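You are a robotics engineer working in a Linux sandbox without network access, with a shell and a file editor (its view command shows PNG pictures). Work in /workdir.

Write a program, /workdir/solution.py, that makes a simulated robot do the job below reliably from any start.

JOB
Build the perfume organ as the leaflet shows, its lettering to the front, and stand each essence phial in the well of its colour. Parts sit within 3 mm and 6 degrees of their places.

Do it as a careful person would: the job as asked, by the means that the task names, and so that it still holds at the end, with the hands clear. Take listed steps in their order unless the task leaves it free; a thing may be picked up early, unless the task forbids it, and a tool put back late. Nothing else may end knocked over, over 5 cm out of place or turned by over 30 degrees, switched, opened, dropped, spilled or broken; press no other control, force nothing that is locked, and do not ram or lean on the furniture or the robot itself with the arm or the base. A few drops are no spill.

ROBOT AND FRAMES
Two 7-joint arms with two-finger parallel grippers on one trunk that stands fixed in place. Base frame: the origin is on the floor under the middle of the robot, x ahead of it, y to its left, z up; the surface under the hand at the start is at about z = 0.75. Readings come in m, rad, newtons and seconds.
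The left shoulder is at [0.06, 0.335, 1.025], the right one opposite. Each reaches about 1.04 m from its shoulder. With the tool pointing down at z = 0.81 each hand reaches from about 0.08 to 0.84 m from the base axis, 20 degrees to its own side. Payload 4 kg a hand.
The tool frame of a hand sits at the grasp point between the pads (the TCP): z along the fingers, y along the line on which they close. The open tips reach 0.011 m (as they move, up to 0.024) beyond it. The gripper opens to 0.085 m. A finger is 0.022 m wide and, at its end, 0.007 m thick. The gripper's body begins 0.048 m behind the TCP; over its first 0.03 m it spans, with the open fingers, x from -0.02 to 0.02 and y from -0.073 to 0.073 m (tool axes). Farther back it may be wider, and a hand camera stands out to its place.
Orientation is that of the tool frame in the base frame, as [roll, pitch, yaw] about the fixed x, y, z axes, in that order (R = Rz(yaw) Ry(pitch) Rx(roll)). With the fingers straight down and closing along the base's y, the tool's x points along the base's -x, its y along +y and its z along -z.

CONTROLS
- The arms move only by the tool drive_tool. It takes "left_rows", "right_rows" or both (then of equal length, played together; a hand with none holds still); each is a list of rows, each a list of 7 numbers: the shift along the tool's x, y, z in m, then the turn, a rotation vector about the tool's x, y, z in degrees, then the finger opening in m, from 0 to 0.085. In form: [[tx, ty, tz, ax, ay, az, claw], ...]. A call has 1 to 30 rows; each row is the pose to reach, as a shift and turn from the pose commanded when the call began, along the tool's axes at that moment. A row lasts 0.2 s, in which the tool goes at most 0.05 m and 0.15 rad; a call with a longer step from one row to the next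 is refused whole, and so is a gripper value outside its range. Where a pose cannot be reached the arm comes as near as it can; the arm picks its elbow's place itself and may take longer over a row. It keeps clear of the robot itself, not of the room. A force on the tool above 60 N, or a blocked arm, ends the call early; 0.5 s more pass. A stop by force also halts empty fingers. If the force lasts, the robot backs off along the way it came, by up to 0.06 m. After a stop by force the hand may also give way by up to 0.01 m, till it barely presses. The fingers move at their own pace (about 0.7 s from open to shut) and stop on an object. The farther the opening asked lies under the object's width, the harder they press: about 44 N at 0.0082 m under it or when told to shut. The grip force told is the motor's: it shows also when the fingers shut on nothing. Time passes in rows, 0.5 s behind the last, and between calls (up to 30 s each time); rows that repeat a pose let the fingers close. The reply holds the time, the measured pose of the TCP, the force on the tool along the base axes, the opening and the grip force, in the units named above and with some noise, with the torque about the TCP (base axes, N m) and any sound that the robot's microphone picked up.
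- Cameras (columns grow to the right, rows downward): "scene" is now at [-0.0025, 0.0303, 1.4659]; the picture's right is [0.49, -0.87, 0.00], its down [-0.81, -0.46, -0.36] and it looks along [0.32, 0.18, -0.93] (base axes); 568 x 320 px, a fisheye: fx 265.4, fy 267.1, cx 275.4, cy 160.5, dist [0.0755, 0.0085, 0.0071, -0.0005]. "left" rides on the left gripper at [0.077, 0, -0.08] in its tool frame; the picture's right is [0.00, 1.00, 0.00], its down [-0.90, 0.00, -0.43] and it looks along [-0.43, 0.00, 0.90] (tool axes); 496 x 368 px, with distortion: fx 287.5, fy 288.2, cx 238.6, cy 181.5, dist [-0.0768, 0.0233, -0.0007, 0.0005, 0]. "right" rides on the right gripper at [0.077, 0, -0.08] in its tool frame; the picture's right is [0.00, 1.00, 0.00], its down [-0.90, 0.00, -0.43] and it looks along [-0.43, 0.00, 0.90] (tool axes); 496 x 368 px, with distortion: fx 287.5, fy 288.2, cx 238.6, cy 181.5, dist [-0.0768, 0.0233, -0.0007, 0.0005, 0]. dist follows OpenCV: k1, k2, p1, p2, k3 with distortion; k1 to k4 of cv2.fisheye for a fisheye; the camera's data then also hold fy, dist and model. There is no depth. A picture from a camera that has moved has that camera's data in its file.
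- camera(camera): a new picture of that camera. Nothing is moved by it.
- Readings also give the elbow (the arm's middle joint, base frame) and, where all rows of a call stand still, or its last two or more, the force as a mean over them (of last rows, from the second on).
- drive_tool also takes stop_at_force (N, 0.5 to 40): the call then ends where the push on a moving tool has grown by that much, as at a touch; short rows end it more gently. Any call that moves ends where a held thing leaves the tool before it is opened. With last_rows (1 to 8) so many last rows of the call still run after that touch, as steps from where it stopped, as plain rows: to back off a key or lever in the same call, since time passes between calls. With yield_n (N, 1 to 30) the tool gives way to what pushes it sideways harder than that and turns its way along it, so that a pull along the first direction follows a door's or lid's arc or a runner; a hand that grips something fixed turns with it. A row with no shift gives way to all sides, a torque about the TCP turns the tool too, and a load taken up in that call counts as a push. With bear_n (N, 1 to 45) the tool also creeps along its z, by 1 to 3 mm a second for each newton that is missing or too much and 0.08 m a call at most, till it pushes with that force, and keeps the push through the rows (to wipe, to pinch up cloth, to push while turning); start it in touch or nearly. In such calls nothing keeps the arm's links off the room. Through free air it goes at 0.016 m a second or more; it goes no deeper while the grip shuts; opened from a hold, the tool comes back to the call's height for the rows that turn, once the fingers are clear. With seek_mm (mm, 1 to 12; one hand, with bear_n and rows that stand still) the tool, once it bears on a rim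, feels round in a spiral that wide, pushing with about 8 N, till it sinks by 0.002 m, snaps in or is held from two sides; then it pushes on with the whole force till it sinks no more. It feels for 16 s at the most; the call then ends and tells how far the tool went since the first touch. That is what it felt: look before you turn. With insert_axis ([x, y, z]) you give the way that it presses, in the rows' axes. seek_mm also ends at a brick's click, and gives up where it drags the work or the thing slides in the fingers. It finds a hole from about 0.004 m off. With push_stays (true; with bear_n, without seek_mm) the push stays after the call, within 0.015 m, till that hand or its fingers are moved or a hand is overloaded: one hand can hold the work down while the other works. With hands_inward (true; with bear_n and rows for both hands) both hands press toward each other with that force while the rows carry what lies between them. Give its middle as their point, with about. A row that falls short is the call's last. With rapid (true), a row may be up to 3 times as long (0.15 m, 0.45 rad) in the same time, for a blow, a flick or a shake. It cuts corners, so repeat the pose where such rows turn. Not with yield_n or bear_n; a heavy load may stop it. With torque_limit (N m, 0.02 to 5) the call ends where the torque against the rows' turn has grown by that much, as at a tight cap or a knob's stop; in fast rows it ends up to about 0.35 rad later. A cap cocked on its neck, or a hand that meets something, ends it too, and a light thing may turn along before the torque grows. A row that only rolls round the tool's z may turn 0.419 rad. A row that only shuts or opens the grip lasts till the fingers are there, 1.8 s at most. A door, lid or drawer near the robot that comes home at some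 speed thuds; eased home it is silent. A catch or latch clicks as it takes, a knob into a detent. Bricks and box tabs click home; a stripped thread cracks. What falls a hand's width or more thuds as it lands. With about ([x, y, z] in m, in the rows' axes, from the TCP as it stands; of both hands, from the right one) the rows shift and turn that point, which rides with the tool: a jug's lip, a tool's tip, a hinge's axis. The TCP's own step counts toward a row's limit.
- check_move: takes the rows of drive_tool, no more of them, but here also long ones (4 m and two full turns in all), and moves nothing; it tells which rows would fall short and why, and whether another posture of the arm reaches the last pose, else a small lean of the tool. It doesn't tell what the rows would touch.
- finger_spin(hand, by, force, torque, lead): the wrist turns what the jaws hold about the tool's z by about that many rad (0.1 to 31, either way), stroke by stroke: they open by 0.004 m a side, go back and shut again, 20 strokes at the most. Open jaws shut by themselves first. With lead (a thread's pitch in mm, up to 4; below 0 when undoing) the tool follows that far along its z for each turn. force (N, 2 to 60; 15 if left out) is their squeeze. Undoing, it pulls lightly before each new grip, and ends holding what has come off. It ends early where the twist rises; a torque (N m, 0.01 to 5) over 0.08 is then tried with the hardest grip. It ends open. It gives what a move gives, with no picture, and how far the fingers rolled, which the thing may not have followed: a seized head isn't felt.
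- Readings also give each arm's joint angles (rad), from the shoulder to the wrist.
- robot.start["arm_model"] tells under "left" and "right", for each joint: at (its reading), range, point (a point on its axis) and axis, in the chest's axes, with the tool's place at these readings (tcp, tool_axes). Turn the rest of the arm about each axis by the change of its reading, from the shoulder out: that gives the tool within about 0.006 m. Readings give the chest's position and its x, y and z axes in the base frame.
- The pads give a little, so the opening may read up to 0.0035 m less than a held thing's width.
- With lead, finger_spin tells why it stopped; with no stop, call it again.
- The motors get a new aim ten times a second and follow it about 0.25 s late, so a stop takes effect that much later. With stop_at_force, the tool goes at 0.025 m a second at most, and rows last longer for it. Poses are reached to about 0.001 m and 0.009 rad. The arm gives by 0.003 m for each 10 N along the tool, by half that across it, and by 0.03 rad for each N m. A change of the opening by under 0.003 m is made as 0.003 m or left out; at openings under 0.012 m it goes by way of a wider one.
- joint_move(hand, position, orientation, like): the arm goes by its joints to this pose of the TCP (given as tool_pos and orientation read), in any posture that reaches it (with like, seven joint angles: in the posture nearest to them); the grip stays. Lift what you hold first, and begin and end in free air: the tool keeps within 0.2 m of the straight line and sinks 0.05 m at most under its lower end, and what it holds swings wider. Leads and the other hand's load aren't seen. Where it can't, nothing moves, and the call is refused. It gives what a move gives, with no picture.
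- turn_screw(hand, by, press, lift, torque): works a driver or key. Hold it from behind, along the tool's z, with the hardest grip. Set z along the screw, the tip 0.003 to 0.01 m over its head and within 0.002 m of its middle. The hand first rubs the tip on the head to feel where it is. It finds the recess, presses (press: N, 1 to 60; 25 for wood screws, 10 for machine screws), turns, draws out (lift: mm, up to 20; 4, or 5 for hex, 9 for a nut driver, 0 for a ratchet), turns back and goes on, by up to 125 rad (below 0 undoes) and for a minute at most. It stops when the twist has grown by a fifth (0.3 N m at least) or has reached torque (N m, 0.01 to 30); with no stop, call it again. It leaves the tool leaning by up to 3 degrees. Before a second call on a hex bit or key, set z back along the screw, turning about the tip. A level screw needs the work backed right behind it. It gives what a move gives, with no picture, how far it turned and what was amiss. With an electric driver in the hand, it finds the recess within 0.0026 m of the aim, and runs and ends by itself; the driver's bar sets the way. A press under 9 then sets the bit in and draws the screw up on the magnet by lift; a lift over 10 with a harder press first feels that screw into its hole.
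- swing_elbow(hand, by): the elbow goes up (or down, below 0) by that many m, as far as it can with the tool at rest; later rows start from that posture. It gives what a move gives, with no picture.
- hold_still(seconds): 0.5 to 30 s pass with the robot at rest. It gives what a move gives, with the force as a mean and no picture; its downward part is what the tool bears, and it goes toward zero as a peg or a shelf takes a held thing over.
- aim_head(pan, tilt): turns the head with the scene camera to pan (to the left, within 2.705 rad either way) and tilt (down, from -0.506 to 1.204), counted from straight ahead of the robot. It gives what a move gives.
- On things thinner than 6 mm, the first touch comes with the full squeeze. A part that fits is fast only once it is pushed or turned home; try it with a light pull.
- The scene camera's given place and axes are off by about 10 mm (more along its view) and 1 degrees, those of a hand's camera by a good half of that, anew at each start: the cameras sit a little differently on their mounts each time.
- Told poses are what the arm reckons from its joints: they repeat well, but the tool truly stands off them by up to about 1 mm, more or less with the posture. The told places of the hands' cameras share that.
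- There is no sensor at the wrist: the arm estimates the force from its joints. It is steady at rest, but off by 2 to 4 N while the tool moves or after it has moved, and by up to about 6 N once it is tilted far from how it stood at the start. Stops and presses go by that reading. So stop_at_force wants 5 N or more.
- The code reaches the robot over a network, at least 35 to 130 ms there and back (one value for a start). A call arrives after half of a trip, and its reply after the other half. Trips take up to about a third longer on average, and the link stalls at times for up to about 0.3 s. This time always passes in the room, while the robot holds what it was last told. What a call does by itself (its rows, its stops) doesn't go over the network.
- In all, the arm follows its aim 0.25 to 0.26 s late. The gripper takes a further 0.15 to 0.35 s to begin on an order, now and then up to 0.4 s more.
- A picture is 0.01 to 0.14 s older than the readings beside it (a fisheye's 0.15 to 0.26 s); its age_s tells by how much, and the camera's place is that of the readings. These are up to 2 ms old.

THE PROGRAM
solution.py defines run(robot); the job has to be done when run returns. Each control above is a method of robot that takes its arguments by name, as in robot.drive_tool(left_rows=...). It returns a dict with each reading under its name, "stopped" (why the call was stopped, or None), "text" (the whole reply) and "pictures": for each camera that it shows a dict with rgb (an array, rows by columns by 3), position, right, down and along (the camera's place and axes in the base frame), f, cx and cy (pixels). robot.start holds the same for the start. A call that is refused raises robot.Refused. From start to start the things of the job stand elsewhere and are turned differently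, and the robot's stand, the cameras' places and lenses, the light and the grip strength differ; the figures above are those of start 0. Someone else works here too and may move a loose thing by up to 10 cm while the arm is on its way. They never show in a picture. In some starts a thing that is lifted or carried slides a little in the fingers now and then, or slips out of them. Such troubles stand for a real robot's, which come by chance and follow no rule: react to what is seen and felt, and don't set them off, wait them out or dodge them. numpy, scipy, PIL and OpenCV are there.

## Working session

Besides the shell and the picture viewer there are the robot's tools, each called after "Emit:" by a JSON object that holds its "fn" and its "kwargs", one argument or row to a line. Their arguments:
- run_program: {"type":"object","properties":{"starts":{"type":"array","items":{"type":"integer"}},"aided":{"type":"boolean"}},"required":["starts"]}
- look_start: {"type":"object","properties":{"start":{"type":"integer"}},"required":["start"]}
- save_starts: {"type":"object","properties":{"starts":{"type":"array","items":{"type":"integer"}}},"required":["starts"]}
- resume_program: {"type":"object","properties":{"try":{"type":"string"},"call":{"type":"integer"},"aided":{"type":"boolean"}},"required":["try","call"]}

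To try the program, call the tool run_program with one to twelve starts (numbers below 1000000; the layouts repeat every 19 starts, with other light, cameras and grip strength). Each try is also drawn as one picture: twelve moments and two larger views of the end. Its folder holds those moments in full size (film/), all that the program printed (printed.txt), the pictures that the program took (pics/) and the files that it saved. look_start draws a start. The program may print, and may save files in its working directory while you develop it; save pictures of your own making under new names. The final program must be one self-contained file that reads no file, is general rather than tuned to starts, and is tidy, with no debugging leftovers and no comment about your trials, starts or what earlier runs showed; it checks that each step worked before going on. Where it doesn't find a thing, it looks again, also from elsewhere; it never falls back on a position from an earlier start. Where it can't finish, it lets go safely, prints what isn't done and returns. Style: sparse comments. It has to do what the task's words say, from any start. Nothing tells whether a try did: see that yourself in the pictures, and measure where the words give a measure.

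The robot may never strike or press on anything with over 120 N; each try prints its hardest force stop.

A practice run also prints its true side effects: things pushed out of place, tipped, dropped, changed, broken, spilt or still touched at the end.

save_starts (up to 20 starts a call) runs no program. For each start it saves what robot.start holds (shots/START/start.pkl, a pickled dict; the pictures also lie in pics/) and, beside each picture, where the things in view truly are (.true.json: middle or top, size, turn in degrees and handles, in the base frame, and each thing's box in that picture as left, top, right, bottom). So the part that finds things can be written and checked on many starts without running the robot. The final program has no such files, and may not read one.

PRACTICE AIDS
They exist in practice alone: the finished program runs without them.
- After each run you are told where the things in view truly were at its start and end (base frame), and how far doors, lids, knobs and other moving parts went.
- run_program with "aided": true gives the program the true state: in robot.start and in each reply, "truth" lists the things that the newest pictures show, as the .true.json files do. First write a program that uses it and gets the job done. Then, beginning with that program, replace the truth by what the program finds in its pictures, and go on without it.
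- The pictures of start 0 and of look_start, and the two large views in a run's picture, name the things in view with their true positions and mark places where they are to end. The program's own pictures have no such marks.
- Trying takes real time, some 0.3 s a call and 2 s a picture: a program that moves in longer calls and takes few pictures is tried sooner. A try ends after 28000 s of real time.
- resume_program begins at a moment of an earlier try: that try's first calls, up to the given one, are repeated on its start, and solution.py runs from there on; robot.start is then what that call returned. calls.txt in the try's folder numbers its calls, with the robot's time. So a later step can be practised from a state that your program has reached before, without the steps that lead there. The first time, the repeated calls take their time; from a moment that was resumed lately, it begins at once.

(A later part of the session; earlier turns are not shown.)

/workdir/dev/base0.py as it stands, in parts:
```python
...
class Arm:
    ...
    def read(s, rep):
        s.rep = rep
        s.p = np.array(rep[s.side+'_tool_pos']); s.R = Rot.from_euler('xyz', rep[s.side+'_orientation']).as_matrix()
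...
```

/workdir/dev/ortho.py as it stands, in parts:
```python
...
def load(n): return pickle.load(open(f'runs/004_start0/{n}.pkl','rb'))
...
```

```bash
cd /workdir && ls && ls src dev runs && wc -l src/*.py && cat src/a_geom.py src/b_shapes.py
```

```text
dev
pics
runs
shots
solution.py
src
start0
v
dev:
ba.py
base0.py
cal_l11.pkl
cal_l6.pkl
cal_l7.pkl
cal_r11.pkl
cal_r6.pkl
cal_r7.pkl
meas.py
mont.py
ortho.py

runs:
002_start0
003_start1
004_start0
005_start0

src:
a_geom.py
b_shapes.py
c_vision.py
e_arm.py
   74 src/a_geom.py
  165 src/b_shapes.py
  146 src/c_vision.py
   55 src/e_arm.py
  440 total
"""Builds the perfume organ of the leaflet and stands each phial in the well of its colour."""
import itertools

import cv2
import numpy as np
from scipy.optimize import linear_sum_assignment
from scipy.spatial.transform import Rotation

MM = 0.001
X, Y, Z = np.eye(3)


# ---------------------------------------------------------------- poses

def pose(p=(0, 0, 0), R=np.eye(3)):
    T = np.eye(4)
    T[:3, :3], T[:3, 3] = R, p
    return T


def turn(axis, degrees):
    return Rotation.from_rotvec(np.multiply(axis, np.radians(degrees))).as_matrix()


def rotvec(R):
    return Rotation.from_matrix(R[:3, :3]).as_rotvec()


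def inverse(T):
    return pose(-T[:3, :3].T @ T[:3, 3], T[:3, :3].T)


def apply(T, points):
    return np.asarray(points) @ T[:3, :3].T + T[:3, 3]


def shifted(T, by):
    return pose(T[:3, 3] + by, T[:3, :3])


def nudged(T, delta):
    """T after a small shift and turn along its own axes."""
    return T @ pose(delta[:3], Rotation.from_rotvec(delta[3:]).as_matrix())


def offset(A, B):
    """The nudge that takes pose A to pose B."""
    D = inverse(A) @ B
    return np.r_[D[:3, 3], rotvec(D)]


def yaw_of(T):
    return np.degrees(np.arctan2(T[1, 0], T[0, 0]))


def lean_of(T):
    return np.degrees(np.arccos(np.clip(T[2, 2], -1, 1)))


def level(T):
    return pose(T[:3, 3], turn(Z, yaw_of(T)))


def wrap(degrees):
    return (degrees + 180) % 360 - 180


def unit(v):
    return v / np.maximum(np.linalg.norm(v, axis=-1, keepdims=True), 1e-12)


def norm(v):
    return np.linalg.norm(v, axis=-1)


# ---------------------------------------------------------------- the kit's parts (given in mm)

class Shape:
    """Solids (for occlusion and clearance), sharp edges and round walls (for fitting)."""

    def __init__(self):
        self.solids = []
        self.edges = np.zeros((0, 9))
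        self.drums = []
        self.paint = []
        self.groups = []

    def box(self, x0, x1, y0, y1, z0, z1):
        self.solids.append((np.array([x0, y0, z0]) * MM, np.array([x1, y1, z1]) * MM, False))

    def drum(self, r, z0, z1):
        self.solids.append((np.array([-r, -r, z0]) * MM, np.array([r, r, z1]) * MM, True))
        self.drums.append((r * MM, z0 * MM, z1 * MM))

    def add_edge(self, points, tangents, brighter):
        rows = np.hstack(np.broadcast_arrays(points * MM, unit(tangents), np.asarray(brighter, float)))
        self.edges = np.vstack([self.edges, rows])
        self.groups.append(len(rows))

    def line(self, a, b, brighter=(0, 0, 0), step=4):
        a, b = np.array(a, float), np.array(b, float)
        length = norm(b - a)
        along = np.linspace(2, length - 2, max(4, int(length / step)))
        self.add_edge(a + np.outer(along / length, b - a), b - a, brighter)

    def outline(self, x0, x1, y0, y1, z, inside=0, step=4):
        """A level rectangle; inside is 1 where it is brighter than its surroundings, -1 where darker."""
        self.line((x0, y0, z), (x1, y0, z), inside * Y, step)
        self.line((x0, y1, z), (x1, y1, z), -inside * Y, step)
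        self.line((x0, y0, z), (x0, y1, z), inside * X, step)
        self.line((x1, y0, z), (x1, y1, z), -inside * X, step)

    def circle(self, x, y, z, r, inside=0, count=32):
        out = ring(1, count)
        self.add_edge([x, y, z] + r * out, np.cross(Z, out), -inside * out)

    def contour(self, eye):
        """Edge samples, with the outlines of the round walls as seen from eye."""
        rows = [self.edges]
        for r, z0, z1 in self.drums:
            out = ring(1, 36) @ turn(Z, np.degrees(np.arctan2(eye[1], eye[0])) + 5).T
            near = out @ eye > r
            rims = r * out + np.outer(np.where(near, z0, z1), Z)
            rows.append(np.c_[rims, np.cross(Z, out), 0 * out])
            if norm(eye[:2]) > 1.5 * r:
                spread = np.arccos(r / norm(eye[:2]))
                for a in np.arctan2(eye[1], eye[0]) + np.array([-spread, spread]):
                    rows.append([[r * np.cos(a), r * np.sin(a), z, 0, 0, 1, 0, 0, 0]
                                 for z in np.linspace(z0 + 1.5 * MM, z1 - 1.5 * MM, 6)])
        return np.vstack(rows)


def ring(r, count, z=0.0):
    a = np.arange(count) * 2 * np.pi / count
    return np.c_[r * np.cos(a), r * np.sin(a), np.full(count, z)]


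SPAN = 112                      # half the distance between the cheeks
BOARD, CHANNEL_TOP, CHANNEL_Y, RING_Y, RING_TOP = 14, 23, 21, -86, 22
STEPS = [(-81, -33, 20), (-33, 14, 52), (14, 61, 84), (61, 81, 160)]     # front, back, height
PIN = 12
WELLS, WELL_FLOOR, TIER_TOP = (-75, -25, 25, 75), 5, 17
CREST_BAR, CREST_TOP = 9, 46
PHIAL_TOP, POT_TOP, STRIPS_TOP = 58, 30, 65


def base_shape():
    s = Shape()
    s.box(-135, 135, -110, 110, 0, BOARD)
    for x in (-SPAN, SPAN):
        for side in (-1, 1):
            s.box(x + side * 7.5 - 2, x + side * 7.5 + 2, CHANNEL_Y - 85.5, CHANNEL_Y + 85.5, BOARD, CHANNEL_TOP)
        s.outline(x - 9.5, x + 9.5, CHANNEL_Y - 85.5, CHANNEL_Y + 85.5, CHANNEL_TOP, 1, 6)
        s.outline(x - 5.5, x + 5.5, CHANNEL_Y - 81.5, CHANNEL_Y + 81.5, CHANNEL_TOP, -1, 6)
    s.circle(0, RING_Y, RING_TOP, 15.5, 1)
    s.circle(0, RING_Y, RING_TOP, 12.5, -1)
    return s


def cheek_shape():
    s = Shape()
    below = 9
    for front, back, top in STEPS:
        s.box(-5, 5, front, back, 0, top)
        for x in (-5, 5):
            s.line((x, front, top), (x, back, top), step=3)
            s.line((x, front, below), (x, front, top))
        s.line((-5, front, top), (5, front, top))
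        s.line((-5, front, below), (5, front, below))
        below = top
    s.line((-5, 81, below), (5, 81, below))
    for x in (-5, 5):
        s.line((x, 81, 9), (x, 81, below), step=8)
    return s


def tier_shape():
    s = Shape()
    s.box(-122, 122, -22, 22, 0, TIER_TOP)
    s.outline(-122, 122, -22, 22, TIER_TOP, 0, 6)
    for x in WELLS:
        s.circle(x, 0, TIER_TOP, 13)
    for x in (-SPAN, SPAN):
        s.circle(x, 0, TIER_TOP, 3.3, -1, 12)
    return s


def crest_shape():
    s = Shape()
    s.box(-122, 122, -9, 9, 0, CREST_BAR)
    s.box(-88, 88, -5, 5, CREST_BAR, CREST_TOP)
    s.outline(-122, 122, -9, 9, CREST_BAR)
    s.outline(-88, 88, -5, 5, CREST_TOP)
    for x in (-SPAN, SPAN):
        s.circle(x, 0, CREST_BAR, 3.3, -1, 16)
    return s


def phial_shape():
    s = Shape()
    s.drum(10, 42, PHIAL_TOP - 1)
    s.drum(12.5, 1, 36)
    return s


def pot_shape():
    s = Shape()
    s.drum(12, 0, POT_TOP)
    s.box(-6, 6, -6, 6, POT_TOP, STRIPS_TOP)
    return s


def tip_reach(width):
    """How far the finger tips stand beyond the TCP at this opening."""
    return 0.024 - 0.057 + np.sqrt(0.057 ** 2 - (width / 2 - 0.0055) ** 2)


def hand_shape(width):
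    s = Shape()
    a, tip = width / 2 / MM, tip_reach(width) / MM
    knuckle = 64 + 0.26 * a
    for side in (-1, 1):
        for x, y0, y1, z0, z1 in [(11, a, a + 7, tip - 8, tip), (11, a, a + 13, tip - 40, tip - 7),
                                  (15, a, a + 34, tip - 55, tip - 40),
                                  (19, 0.5 * a, (a + 40 + knuckle) / 2, tip - 70, tip - 55),
                                  (19, 0.3 * a, knuckle, -96, tip - 70)]:
            s.box(-x, x, *sorted((side * y0, side * y1)), z0, z1)
    s.box(-20, 20, -42, 42, -100, -48)
    s.box(-40, 40, -40, 40, -260, -98)
    s.box(-56, -30, -18, 18, -122, -80)
    s.box(38, 100, -18, 18, -125, -78)
    s.box(38, 82, -48, 48, -168, -135)
    return s


class Thing:
    def __init__(self, name, kind, shape, T=None):
        self.name, self.kind, self.shape, self.T = name, kind, shape, T
```

```bash
cd /workdir && cat src/c_vision.py src/e_arm.py
```

```text
# ---------------------------------------------------------------- pictures and model fitting

def camera_pose(picture):
    u, _, vt = np.linalg.svd(np.column_stack([picture['right'], picture['down'], picture['along']]))
    return pose(picture['position'], u @ vt)


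class Eye:
    """What is known about one hand camera: its true mount and its colour gains."""

    def __init__(self):
        self.fix = np.eye(4)
        self.gain = np.ones(3)


class View:
    def __init__(self, picture, eye, tool, width):
        self.eye, self.tool = eye, tool
        self.told = camera_pose(picture)
        self.rgb = cv2.GaussianBlur(picture['rgb'].astype(np.float32), (0, 0), 0.6)
        self.focal = np.array([picture['f'], picture['fy']])
        self.centre = np.array([picture['cx'], picture['cy']])
        self.dist = picture['dist']
        self.hand = Thing('hand', 'hand', hand_shape(width), tool)

    @property
    def T(self):
        return self.told @ self.eye.fix

    def project(self, points):
        q = apply(inverse(self.T), points)
        depth = np.maximum(q[..., 2], 1e-6)
        x, y = np.clip(q[..., 0] / depth, -2, 2), np.clip(q[..., 1] / depth, -2, 2)
        k1, k2, p1, p2, k3 = self.dist
        r = x * x + y * y
        bent = np.stack([x * k + 2 * p1 * x * y + p2 * (r + 2 * x * x),
                         y * k + p1 * (r + 2 * y * y) + 2 * p2 * x * y], -1)
        return bent * self.focal + self.centre

    def inside(self, uv, margin=3):
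        height, width = self.rgb.shape[:2]
        return ((uv >= margin) & (uv <= [width - 1 - margin, height - 1 - margin])).all(-1)

    def sample(self, uv, image=None):
        uv = np.float32(uv)
        grid = uv.reshape(len(uv), -1, 2)
        out = cv2.remap(self.rgb if image is None else image, grid, None, cv2.INTER_LINEAR,
                        borderMode=cv2.BORDER_REPLICATE)
        return out.reshape(*uv.shape[:-1], -1)

    def sees(self, points, others=(), own=None):
        ok = self.inside(self.project(points))
        eye = self.T[:3, 3]
        for thing in [self.hand, *others]:
            if thing is not own and thing.T is not None:
                ok &= ~hidden(thing, points, eye, 1.5 * MM)
        if own is not None:
            ok &= ~hidden(own, points, eye, -0.3 * MM)
        return ok


def hidden(thing, points, eye, grow):
    """Which lines of sight from the points to the eye pass through the thing."""
    back = inverse(thing.T)
    start = apply(back, points)
    way = apply(back, eye) - start
    way[abs(way) < 1e-9] = 1e-9
    hit = np.zeros(len(start), bool)
    for lo, hi, is_round in thing.shape.solids:
        a, b = (lo - grow - start) / way, (hi + grow - start) / way
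        enter = np.maximum(np.minimum(a, b).max(1), 0)
        leave = np.minimum(np.maximum(a, b).min(1), 0.85)
        through = enter < leave
        if is_round:
            t = np.clip(-(start * way)[:, :2].sum(1) / (way ** 2)[:, :2].sum(1), enter, leave)
            through &= norm((start + t[:, None] * way)[:, :2]) < hi[0] + grow
        hit |= through
    return hit


class Matches:
    """The picture's edge nearest to each visible edge sample of a thing, within reach pixels."""

    def __init__(self, view, thing, others, reach):
        self.view = view
        rows = thing.shape.contour(apply(inverse(thing.T), view.T[:3, 3]))
        world = apply(thing.T, rows[:, :3])
        R = thing.T[:3, :3]
        uv = view.project(world)
        tangent = view.project(world + MM * rows[:, 3:6] @ R.T) - uv
        keep = view.sees(world, others, thing) & (norm(tangent) > 0.25 * view.focal[0] * MM / norm(world - view.T[:3, 3]))
        rows, world, uv, tangent = rows[keep], world[keep], uv[keep], unit(tangent[keep])
        self.index = np.flatnonzero(keep)
        self.points, self.normal = rows[:, :3], tangent[:, ::-1] * [1, -1]
        self.found, self.weight = uv, np.zeros(len(uv))
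        if not len(uv):
            return
        steps = np.arange(-reach - 1, reach + 1.01, 0.5)
        across = uv[:, None] + steps[:, None] * self.normal[:, None]
        profile = sum(view.sample(across + k * tangent[:, None]) for k in (-1, 0, 1)) / 3
        slope = profile[:, 2:] - profile[:, :-2]
        strength = norm(slope) / np.sqrt(profile.mean((1, 2))[:, None] / 120 + 0.15)
        sign = np.sign(((view.project(world + MM * rows[:, 6:] @ R.T) - uv) * self.normal).sum(1))
        sign[norm(rows[:, 6:]) == 0] = 0
        left, mid, right = strength[:, :-2], strength[:, 1:-1], strength[:, 2:]
        peak = (mid >= left) & (mid > right) & (sign[:, None] * slope[:, 1:-1, 1] >= 0)
        best = np.argmax(peak * np.sqrt(mid) * np.exp(-0.5 * (steps[2:-2] / reach) ** 2), 1)
        at = np.arange(len(uv)), best
        shift = 0.25 * (right[at] - left[at]) / np.maximum(2 * mid[at] - left[at] - right[at], 1e-6)
        self.found = uv + (steps[2:-2][best] + shift * peak[at])[:, None] * self.normal
        self.weight = peak[at] * np.clip((mid[at] - 3) / 9, 0, 1)

    def linearise(self, T):
        """Pixel errors at pose T, the samples' places, and how the errors grow as those move."""
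        world = apply(T, self.points)
        uv = self.view.project(world)
        slope = np.stack([((self.view.project(world + 1e-5 * e) - uv) * self.normal).sum(1) for e in (X, Y, Z)], 1)
        return ((uv - self.found) * self.normal).sum(1), world, slope / 1e-5


def jacobian(T, world, slope):
    local = slope @ T[:3, :3]
    return np.hstack([local, np.cross(apply(inverse(T), world), local)])


def fit(thing, views, others, spread, reaches=(5, 3, 2, 2)):
    """Moves thing.T onto its edges; spread says how freely along and about its own axes.

    Returns the share of its visible edge samples that the pictures confirm, and their number.
    """
    start, stiffness = thing.T, np.diag(1 / np.square(spread))
    for reach in reaches:
        matches = [Matches(view, thing, others, reach) for view in views]
        for scale in (0.5 * reach, 0.3 * reach, 0.2 * reach):
            H, g = stiffness.copy(), stiffness @ offset(start, thing.T)
            for m in matches:
                error, world, slope = m.linearise(thing.T)
                J, w = jacobian(thing.T, world, slope), m.weight / (1 + (error / scale) ** 2)
                H += J.T @ (J * w[:, None])
                g += J.T @ (w * error)
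            thing.T = nudged(thing.T, -np.linalg.solve(H, g))
    good = np.concatenate([m.weight * (abs(m.linearise(thing.T)[0]) < 0.9) for m in matches])
    return good.sum() / max(len(good), 1), len(good)


# ---------------------------------------------------------------- the arms

DOWN = np.diag([-1.0, 1.0, -1.0])
OPEN = 0.085


def aimed(heading, tilt=0.0):
    """Tool axes for a hand whose camera faces this heading; tilt tips the fingers that way."""
    return turn(Z, heading) @ turn(Y, -tilt) @ DOWN


def between(A, B, lap=0, step=0.04, angle=0.12):
    """Poses from A to B, going lap further times round the vertical."""
    D = B[:3, :3] @ A[:3, :3].T
    twist = np.degrees(np.arctan2(D[1, 0] - D[0, 1], D[0, 0] + D[1, 1])) + 360 * lap
    swing = rotvec(A[:3, :3].T @ turn(Z, -twist) @ B[:3, :3])
    way = B[:3, 3] - A[:3, 3]
    count = max(1, int(np.ceil(max(norm(way) / step, (abs(np.radians(twist)) + norm(swing)) / angle))))
    return [pose(A[:3, 3] + s * way, turn(Z, s * twist) @ A[:3, :3] @ Rotation.from_rotvec(s * swing).as_matrix())
            for s in np.arange(1, count + 1) / count]


class Joints:
    """The arm's chain, to foresee which ways of the tool it can follow."""

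    def __init__(self, model, chest):
        self.zero, self.range = np.array(model['at']), np.array(model['range'])
        self.points = apply(chest, model['point'])
        self.axes = unit(np.array(model['axis']) @ chest[:3, :3].T)
        self.tool = chest @ pose(model['tcp'], Rotation.from_matrix(np.transpose(model['tool_axes'])).as_matrix())

    def forward(self, q):
        turns = Rotation.from_rotvec(self.axes * (q - self.zero)[:, None]).as_matrix()
        T, axes, points = np.eye(4), [], []
        for R, axis, point in zip(turns, self.axes, self.points):
            axes.append(T[:3, :3] @ axis)
            points.append(apply(T, point))
            T = T @ pose(point - R @ point, R)
        T = T @ self.tool
        return T, np.vstack([np.cross(axes, T[:3, 3] - np.array(points)).T, np.transpose(axes)])

    def follow(self, q, poses):
        """The last joint angles on this way, and the least room that the joints keep to their ends."""
        q, room = np.array(q), np.inf
        for target in poses:
            for _ in range(3):
                T, J = self.forward(q)
                error = np.r_[target[:3, 3] - T[:3, 3], rotvec(target[:3, :3] @ T[:3, :3].T)]
                q = q + J.T @ np.linalg.solve(J @ J.T + 1e-4 * np.eye(6), error)
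            room = min(room, (q - self.range[:, 0]).min(), (self.range[:, 1] - q).min())
            if norm(error[:3]) > 0.01:
                return q, -1.0
        return q, room
```

```bash
cd /workdir && cat dev/base0.py dev/mont.py dev/meas.py && cat solution.py | head -80
```

```text
import numpy as np, cv2, pickle
from scipy.spatial.transform import Rotation as Rot

def down(yaw_deg, pitch_deg=0.0):
    # yaw 0: camera on the robot's side looking ahead; pitch>0 tips the fingers toward the heading
    R0 = np.diag([-1.0, 1.0, -1.0])
    return Rot.from_euler('z', yaw_deg, degrees=True).as_matrix() @ Rot.from_euler('y', -pitch_deg, degrees=True).as_matrix() @ R0

class Arm:
    def __init__(s, robot, side):
        s.r, s.side = robot, side
        s.read(robot.start); s.w = 0.085
    def read(s, rep):
        s.rep = rep
        s.p = np.array(rep[s.side+'_tool_pos']); s.R = Rot.from_euler('xyz', rep[s.side+'_orientation']).as_matrix()
    def go(s, p, R=None, w=None, step=0.04, **kw):
        R = s.R if R is None else R
        if w is not None: s.w = w
        for _ in range(3):
            d = s.R.T @ (np.array(p) - s.p); rv = Rot.from_matrix(s.R.T @ R).as_rotvec()
            n = int(max(1, np.ceil(np.linalg.norm(d)/step), np.ceil(np.linalg.norm(rv)/0.13)))
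            rows = [[*(d*i/n), *np.degrees(rv*i/n), s.w] for i in range(1, n+1)]
            rep = s.r.drive_tool(**{s.side+'_rows': [[float(x) for x in r] for r in rows[:30]]}, **kw)
            s.read(rep)
            if rep['stopped']: print('stopped', rep['stopped'])
            if n <= 30 or rep['stopped']: break
        return rep
    def shot(s, name):
        rep = s.r.camera(camera=s.side)
        pic = rep['pictures'][s.side]
        pic = dict(pic); pic['tool_p']=s.p; pic['tool_R']=s.R
        pickle.dump(pic, open(name+'.pkl','wb'))
        return pic
import cv2,pickle,numpy as np,sys,glob
def mont(ims,out,cols=3,s=1.0,labels=None):
    ims=[cv2.resize(np.ascontiguousarray(i),None,fx=s,fy=s,interpolation=cv2.INTER_CUBIC) if s!=1 else np.ascontiguousarray(i).copy() for i in ims]
    H=max(i.shape[0] for i in ims); W=max(i.shape[1] for i in ims)
    ims=[cv2.copyMakeBorder(i,0,H-i.shape[0],0,W-i.shape[1],cv2.BORDER_CONSTANT) for i in ims]
    if labels:
        for i,l in zip(ims,labels): cv2.putText(i,str(l),(4,16),0,0.55,(0,255,255),2)
    while len(ims)%cols: ims.append(np.zeros_like(ims[0]))
    cv2.imwrite(out,np.vstack([np.hstack(ims[i:i+cols]) for i in range(0,len(ims),cols)]))
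if __name__=='__main__':
    out,cols,s=sys.argv[1],int(sys.argv[2]),float(sys.argv[3]); fs=sys.argv[4:]
    ims=[pickle.load(open(f,'rb'))['rgb'][:,:,::-1] if f.endswith('pkl') else cv2.imread(f) for f in fs]
    mont(ims,out,cols,s,[f.split('/')[-1][:-4] for f in fs])
import sys,glob,pickle; sys.path.insert(0,'dev')
exec(''.join(open(f'src/{n}.py').read() for n in ('a_geom','b_shapes','c_vision')))
from mont import mont
EY={}
for t in 'rl':
    c=pickle.load(open(f'dev/cal_{t}6.pkl','rb')); EY[t]=Eye(); EY[t].fix=nudged(np.eye(4),c)
def V(n):
    p=pickle.load(open(f'runs/004_start0/{n}.pkl','rb')); return View(p,EY[n[0]],pose(p['tool_p'],p['tool_R']),0.085)
def draw(view,thing,others=(),s=3,crop=True):
    m=Matches(view,thing,others,2); uv=view.project(apply(thing.T,m.points))
    im=cv2.resize(np.uint8(view.rgb[:,:,::-1]),None,fx=s,fy=s,interpolation=cv2.INTER_CUBIC)
    e=m.linearise(thing.T)[0] if len(uv) else []
    for a,w,r in zip(uv,m.weight,e): cv2.circle(im,tuple(np.int32((a+.5)*s*16-8)),16,(0,255,0) if w>.5 and abs(r)<.9 else (0,0,255),-1,cv2.LINE_AA,4)
    if crop and len(uv):
        lo=np.maximum((uv.min(0)-15)*s,0).astype(int); hi=((uv.max(0)+15)*s).astype(int); im=im[lo[1]:hi[1],lo[0]:hi[0]]
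    return im
def report(thing,names,others=(),spread=[.01]*3+[.05]*3):
    T0=thing.T; G=np.repeat(np.arange(len(thing.shape.groups)),thing.shape.groups); rows={}
    for n in names:
        v=V(n); thing.T=T0; q=fit(thing,[v],others,spread)
        print(n,np.round(q,2),np.round(thing.T[:3,3]*1000,2),np.round(Rotation.from_matrix(thing.T[:3,:3]).as_euler('xyz',True),2))
        m=Matches(v,thing,others,2)
        if not len(m.points): continue
        e,w,sl=m.linearise(thing.T); sl=sl@thing.T[:3,:3]; C=thing.shape.contour(apply(inverse(thing.T),v.T[:3,3]))
        for k,i in enumerate(m.index):
            if m.weight[k]<.5: continue
            t=C[i,3:6]
            if i>=len(G): g=100+(i-len(G))//16; N=unit(C[i,:3]*[1,1,0]); B=Z*0
            elif abs(t[2])>.5: g=G[i]; N=X; B=Y
            else:
                g=G[i]; N=np.cross(t,Z); B=Z
                if abs(C[:len(G)][G==g][:,3:6].std(0)).max()<1e-6: N=abs(N)
            rows.setdefault(g,[]).append([sl[k]@N*MM,sl[k]@B*MM,-e[k]])
    for g in sorted(rows):
        a=np.array(rows[g]); w=np.ones(len(a))
        for _ in range(6):
            x=np.linalg.solve(a[:,:2].T@(a[:,:2]*w[:,None])+np.eye(2)*.3,a[:,:2].T@(w*a[:,2])); w=1/(1+((a[:,:2]@x-a[:,2])/.4)**2)
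        c=thing.shape.edges[G==g][:,:3].mean(0)*1000 if g<100 else 0
        print('  g',g,np.round(c,1),len(a),'dn %.2f dz %.2f'%tuple(x),'res %.2f'%np.median(abs(a[:,:2]@x-a[:,2])))
    thing.T=T0
import numpy as np, cv2, pickle
from scipy.spatial.transform import Rotation as Rot

def down(yaw_deg, pitch_deg=0.0):
    # yaw 0: camera on the robot's side looking ahead; pitch>0 tips the fingers toward the heading
    R0 = np.diag([-1.0, 1.0, -1.0])
    return Rot.from_euler('z', yaw_deg, degrees=True).as_matrix() @ Rot.from_euler('y', -pitch_deg, degrees=True).as_matrix() @ R0

class Arm:
    def __init__(s, robot, side):
        s.r, s.side = robot, side
        s.read(robot.start); s.w = 0.085
    def read(s, rep):
        s.rep = rep
        s.p = np.array(rep[s.side+'_tool_pos']); s.R = Rot.from_euler('xyz', rep[s.side+'_orientation']).as_matrix()
    def go(s, p, R=None, w=None, step=0.04, **kw):
        R = s.R if R is None else R
        if w is not None: s.w = w
        for _ in range(3):
            d = s.R.T @ (np.array(p) - s.p); rv = Rot.from_matrix(s.R.T @ R).as_rotvec()
            n = int(max(1, np.ceil(np.linalg.norm(d)/step), np.ceil(np.linalg.norm(rv)/0.13)))
            rows = [[*(d*i/n), *np.degrees(rv*i/n), s.w] for i in range(1, n+1)]
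            rep = s.r.drive_tool(**{s.side+'_rows': [[float(x) for x in r] for r in rows[:30]]}, **kw)
            s.read(rep)
            if rep['stopped']: print('stopped', rep['stopped'])
            if n <= 30 or rep['stopped']: break
        return rep
    def shot(s, name):
        rep = s.r.camera(camera=s.side)
        pic = rep['pictures'][s.side]
        pic = dict(pic); pic['tool_p']=s.p; pic['tool_R']=s.R
        pickle.dump(pic, open(name+'.pkl','wb'))
        return pic

def run(robot):
    R = Arm(robot,'right')
    cp, cR = R.p.copy(), R.R.copy()
    def cmd(p, Rm=None, step=0.04, hold=0, tag='', **kw):
        nonlocal cp, cR
        Rm = cR if Rm is None else Rm
        d = cR.T@(np.array(p)-cp); rv = Rot.from_matrix(cR.T@Rm).as_rotvec()
        n = int(max(1, np.ceil(np.linalg.norm(d)/step), np.ceil(np.linalg.norm(rv)/0.13)))
        rows = [[*(d*i/n), *np.degrees(rv*i/n), 0.03] for i in range(1, n+1)]; rows += [rows[-1]]*hold
        rep = robot.drive_tool(right_rows=[[float(x) for x in r] for r in rows], **kw)
        cp, cR = np.array(p,float), Rm
        show(rep, tag)
    def show(rep, tag):
        R.read(rep)
        print(f"{tag:8s} t={rep['time_s']:.1f} cmd", np.round(cp*1000,1), 'err', np.round((R.p-cp)*1000,1), 'rot', np.round(Rot.from_matrix(R.R@cR.T).as_rotvec()*1000,1), 'F', rep['right_contact_force'], rep['right_width'], rep['stopped'])
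    for tgt,o in (([0.42,0.02,0.90],down(0)), ([0.45,0.12,0.90],down(-140,-20))):
        cmd(tgt, o, tag='big')
        for i in range(3): show(robot.hold_still(seconds=0.5),'hold')
        for i in range(8): cmd(cp+[0.0003,0,0], tag='x+')
        for i in range(5): cmd(cp+[-0.0003,0,0], tag='x-')
        for i in range(6): cmd(cp+[0,0.0005,0], tag='y+')
        for i in range(5): cmd(cp+[0,0,-0.004], step=0.002, tag='z-')
        cmd(cp+[0,0,-0.03], tag='z--'); cmd(cp+[0,0,0.03], tag='z++', hold=3); cmd(cp+[0,0,-0.03], tag='z--', stop_at_force=6)
        show(robot.hold_still(seconds=2),'hold')
    print(robot.check_move(right_rows=[[0,0,0,0,0,0,0.03],[0.5,0.3,0,0,0,0,0.03]]))
    print(robot.check_move(right_rows=[[0,0,0,0,0,100,0.03],[0,0,0,0,0,200,0.03],[0,0,0,0,0,300,0.03]]))
    print(robot.check_move(right_rows=[[0,0,-0.01,0,0,0,0.03]]))
```

View /workdir/start0/pics/000_scene.png

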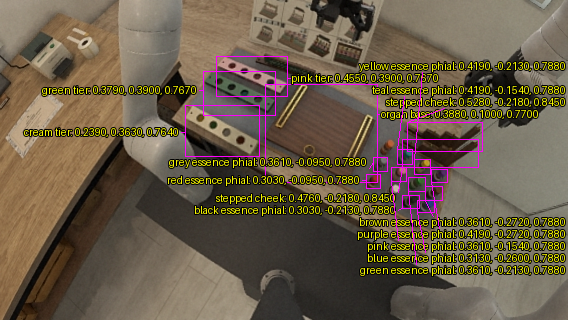

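```bash
cd /workdir && python3 dev/mont.py v/m.png 4 0.9 runs/004_start0/r0[0-9].pkl runs/004_start0/r1[0-1].pkl && python3 - <<'E'
import pickle,json
s=pickle.load(open('shots/0/start.pkl','rb'))
print(s.keys())
print({k:(v if k!='rgb' else v.shape) for k,v in s['pictures']['scene'].items()})
print(open('shots/0/pics/000_scene.true.json').read()[:2500])
E
```

```text
dict_keys(['stopped', 'text', 'time_s', 'left_tool_pos', 'left_orientation', 'left_contact_force', 'left_moment', 'left_width', 'left_gripper_force', 'left_joint angles', 'left_elbow', 'right_tool_pos', 'right_orientation', 'right_contact_force', 'right_moment', 'right_width', 'right_gripper_force', 'right_joint angles', 'right_elbow', 'chest position', 'chest axes', 'head pan, tilt', 'pictures', 'arm_model'])
{'position': array([-0.0025,  0.0303,  1.4659]), 'right': array([ 0.4929, -0.8701,  0.    ]), 'down': array([-0.811 , -0.4594, -0.3624]), 'along': array([ 0.3153,  0.1786, -0.932 ]), 'f': 265.4, 'cx': 275.4, 'cy': 160.5, 'fy': 267.1, 'dist': array([ 0.0755,  0.0085,  0.0071, -0.0005]), 'model': 'fisheye', 'age_s': 0.205, 'rgb': (320, 568, 3)}
{"time_s": 0.0, "things": [{"name": "organ base", "centre": [0.388, 0.1, 0.77], "size": [0.27, 0.22, 0.023], "yaw": -90.0, "tilt": 0, "foot_top_z": [0.759, 0.782], "box": [265, 84, 377, 182]}, {"name": "stepped cheek", "centre": [0.476, -0.218, 0.845], "size": [0.01, 0.162, 0.172], "yaw": -180.0, "tilt": 0, "foot_top_z": [0.759, 0.931], "box": [402, 139, 478, 167]}, {"name": "stepped cheek", "centre": [0.528, -0.218, 0.845], "size": [0.01, 0.162, 0.172], "yaw": -180.0, "tilt": 0, "foot_top_z": [0.759, 0.931], "box": [407, 122, 482, 151]}, {"name": "green tier", "centre": [0.379, 0.39, 0.767], "size": [0.244, 0.044, 0.017], "yaw": -90.0, "tilt": 0, "foot_top_z":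 [0.759, 0.776], "box": [203, 71, 275, 115]}, {"name": "brown essence phial", "centre": [0.361, -0.272, 0.788], "size": [0.025, 0.025, 0.058], "yaw": -69.0, "tilt": 0, "foot_top_z": [0.759, 0.817], "box": [425, 186, 442, 200]}, {"name": "black essence phial", "centre": [0.303, -0.213, 0.788], "size": [0.025, 0.025, 0.058], "yaw": -134.0, "tilt": 0, "foot_top_z": [0.759, 0.817], "box": [402, 195, 419, 208]}, {"name": "teal essence phial", "centre": [0.419, -0.154, 0.788], "size": [0.025, 0.025, 0.058], "yaw": -43.0, "tilt": 0, "foot_top_z": [0.759, 0.817], "box": [397, 149, 412, 164]}, {"name": "grey essence phial", "centre": [0.361, -0.095, 0.788], "size": [0.025, 0.025, 0.058], "yaw": -108.0, "tilt": 0, "foot_top_z": [0.759, 0.817], "box": [373, 157, 387, 171]}, {"name": "pink tier", "centre": [0.455, 0.39, 0.767], "size": [0.244, 0.044, 0.017], "yaw": -90.0, "tilt": 0, "foot_top_z": [0.759, 0.776], "box": [216, 56, 287, 96]}, {"name": "red essence phial", "centre": [0.303, -0.095, 0.788], "size": [0.025, 0.025, 0.058], "yaw": -160.0, "tilt": 0, "foot_top_z": [0.759, 0.817], "box": [366, 174, 380, 188]}, {"name": "purple essence phial", "centre": [0.419, -0.272, 0.788], "size": [0.025, 0.025, 0.058], "yaw": -17.0, "tilt": 0, "foot_top_z": [0.759, 0.817], "box": [431, 169, 447, 182]}, {"name": "pink essence phial", "centre": [0.361, -0.154, 0.788], "size": [0.025, 0.025, 0.058], "yaw": -95.0, "tilt": 0, "foot_top_z": [0.759, 0.817], "box": [391, 167, 406, 181]}, {"name": "blue essence phial", "centre": [0.313, -0.26, 0.788], "size": [0.025, 0.025, 0.058], "yaw": 116.0, "tilt": 0, "foot_top_z": [0.759, 0.817], "box": [417, 200, 434, 212]}, {"name": "cream tier", "centre": [0.239, 0.363, 0.764], "size": [0.244, 0.044, 0.017], "yaw": -91.0, "tilt": 12, "foot_top_z": [0.75,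 0.777], "box": [185, 105, 259,
```

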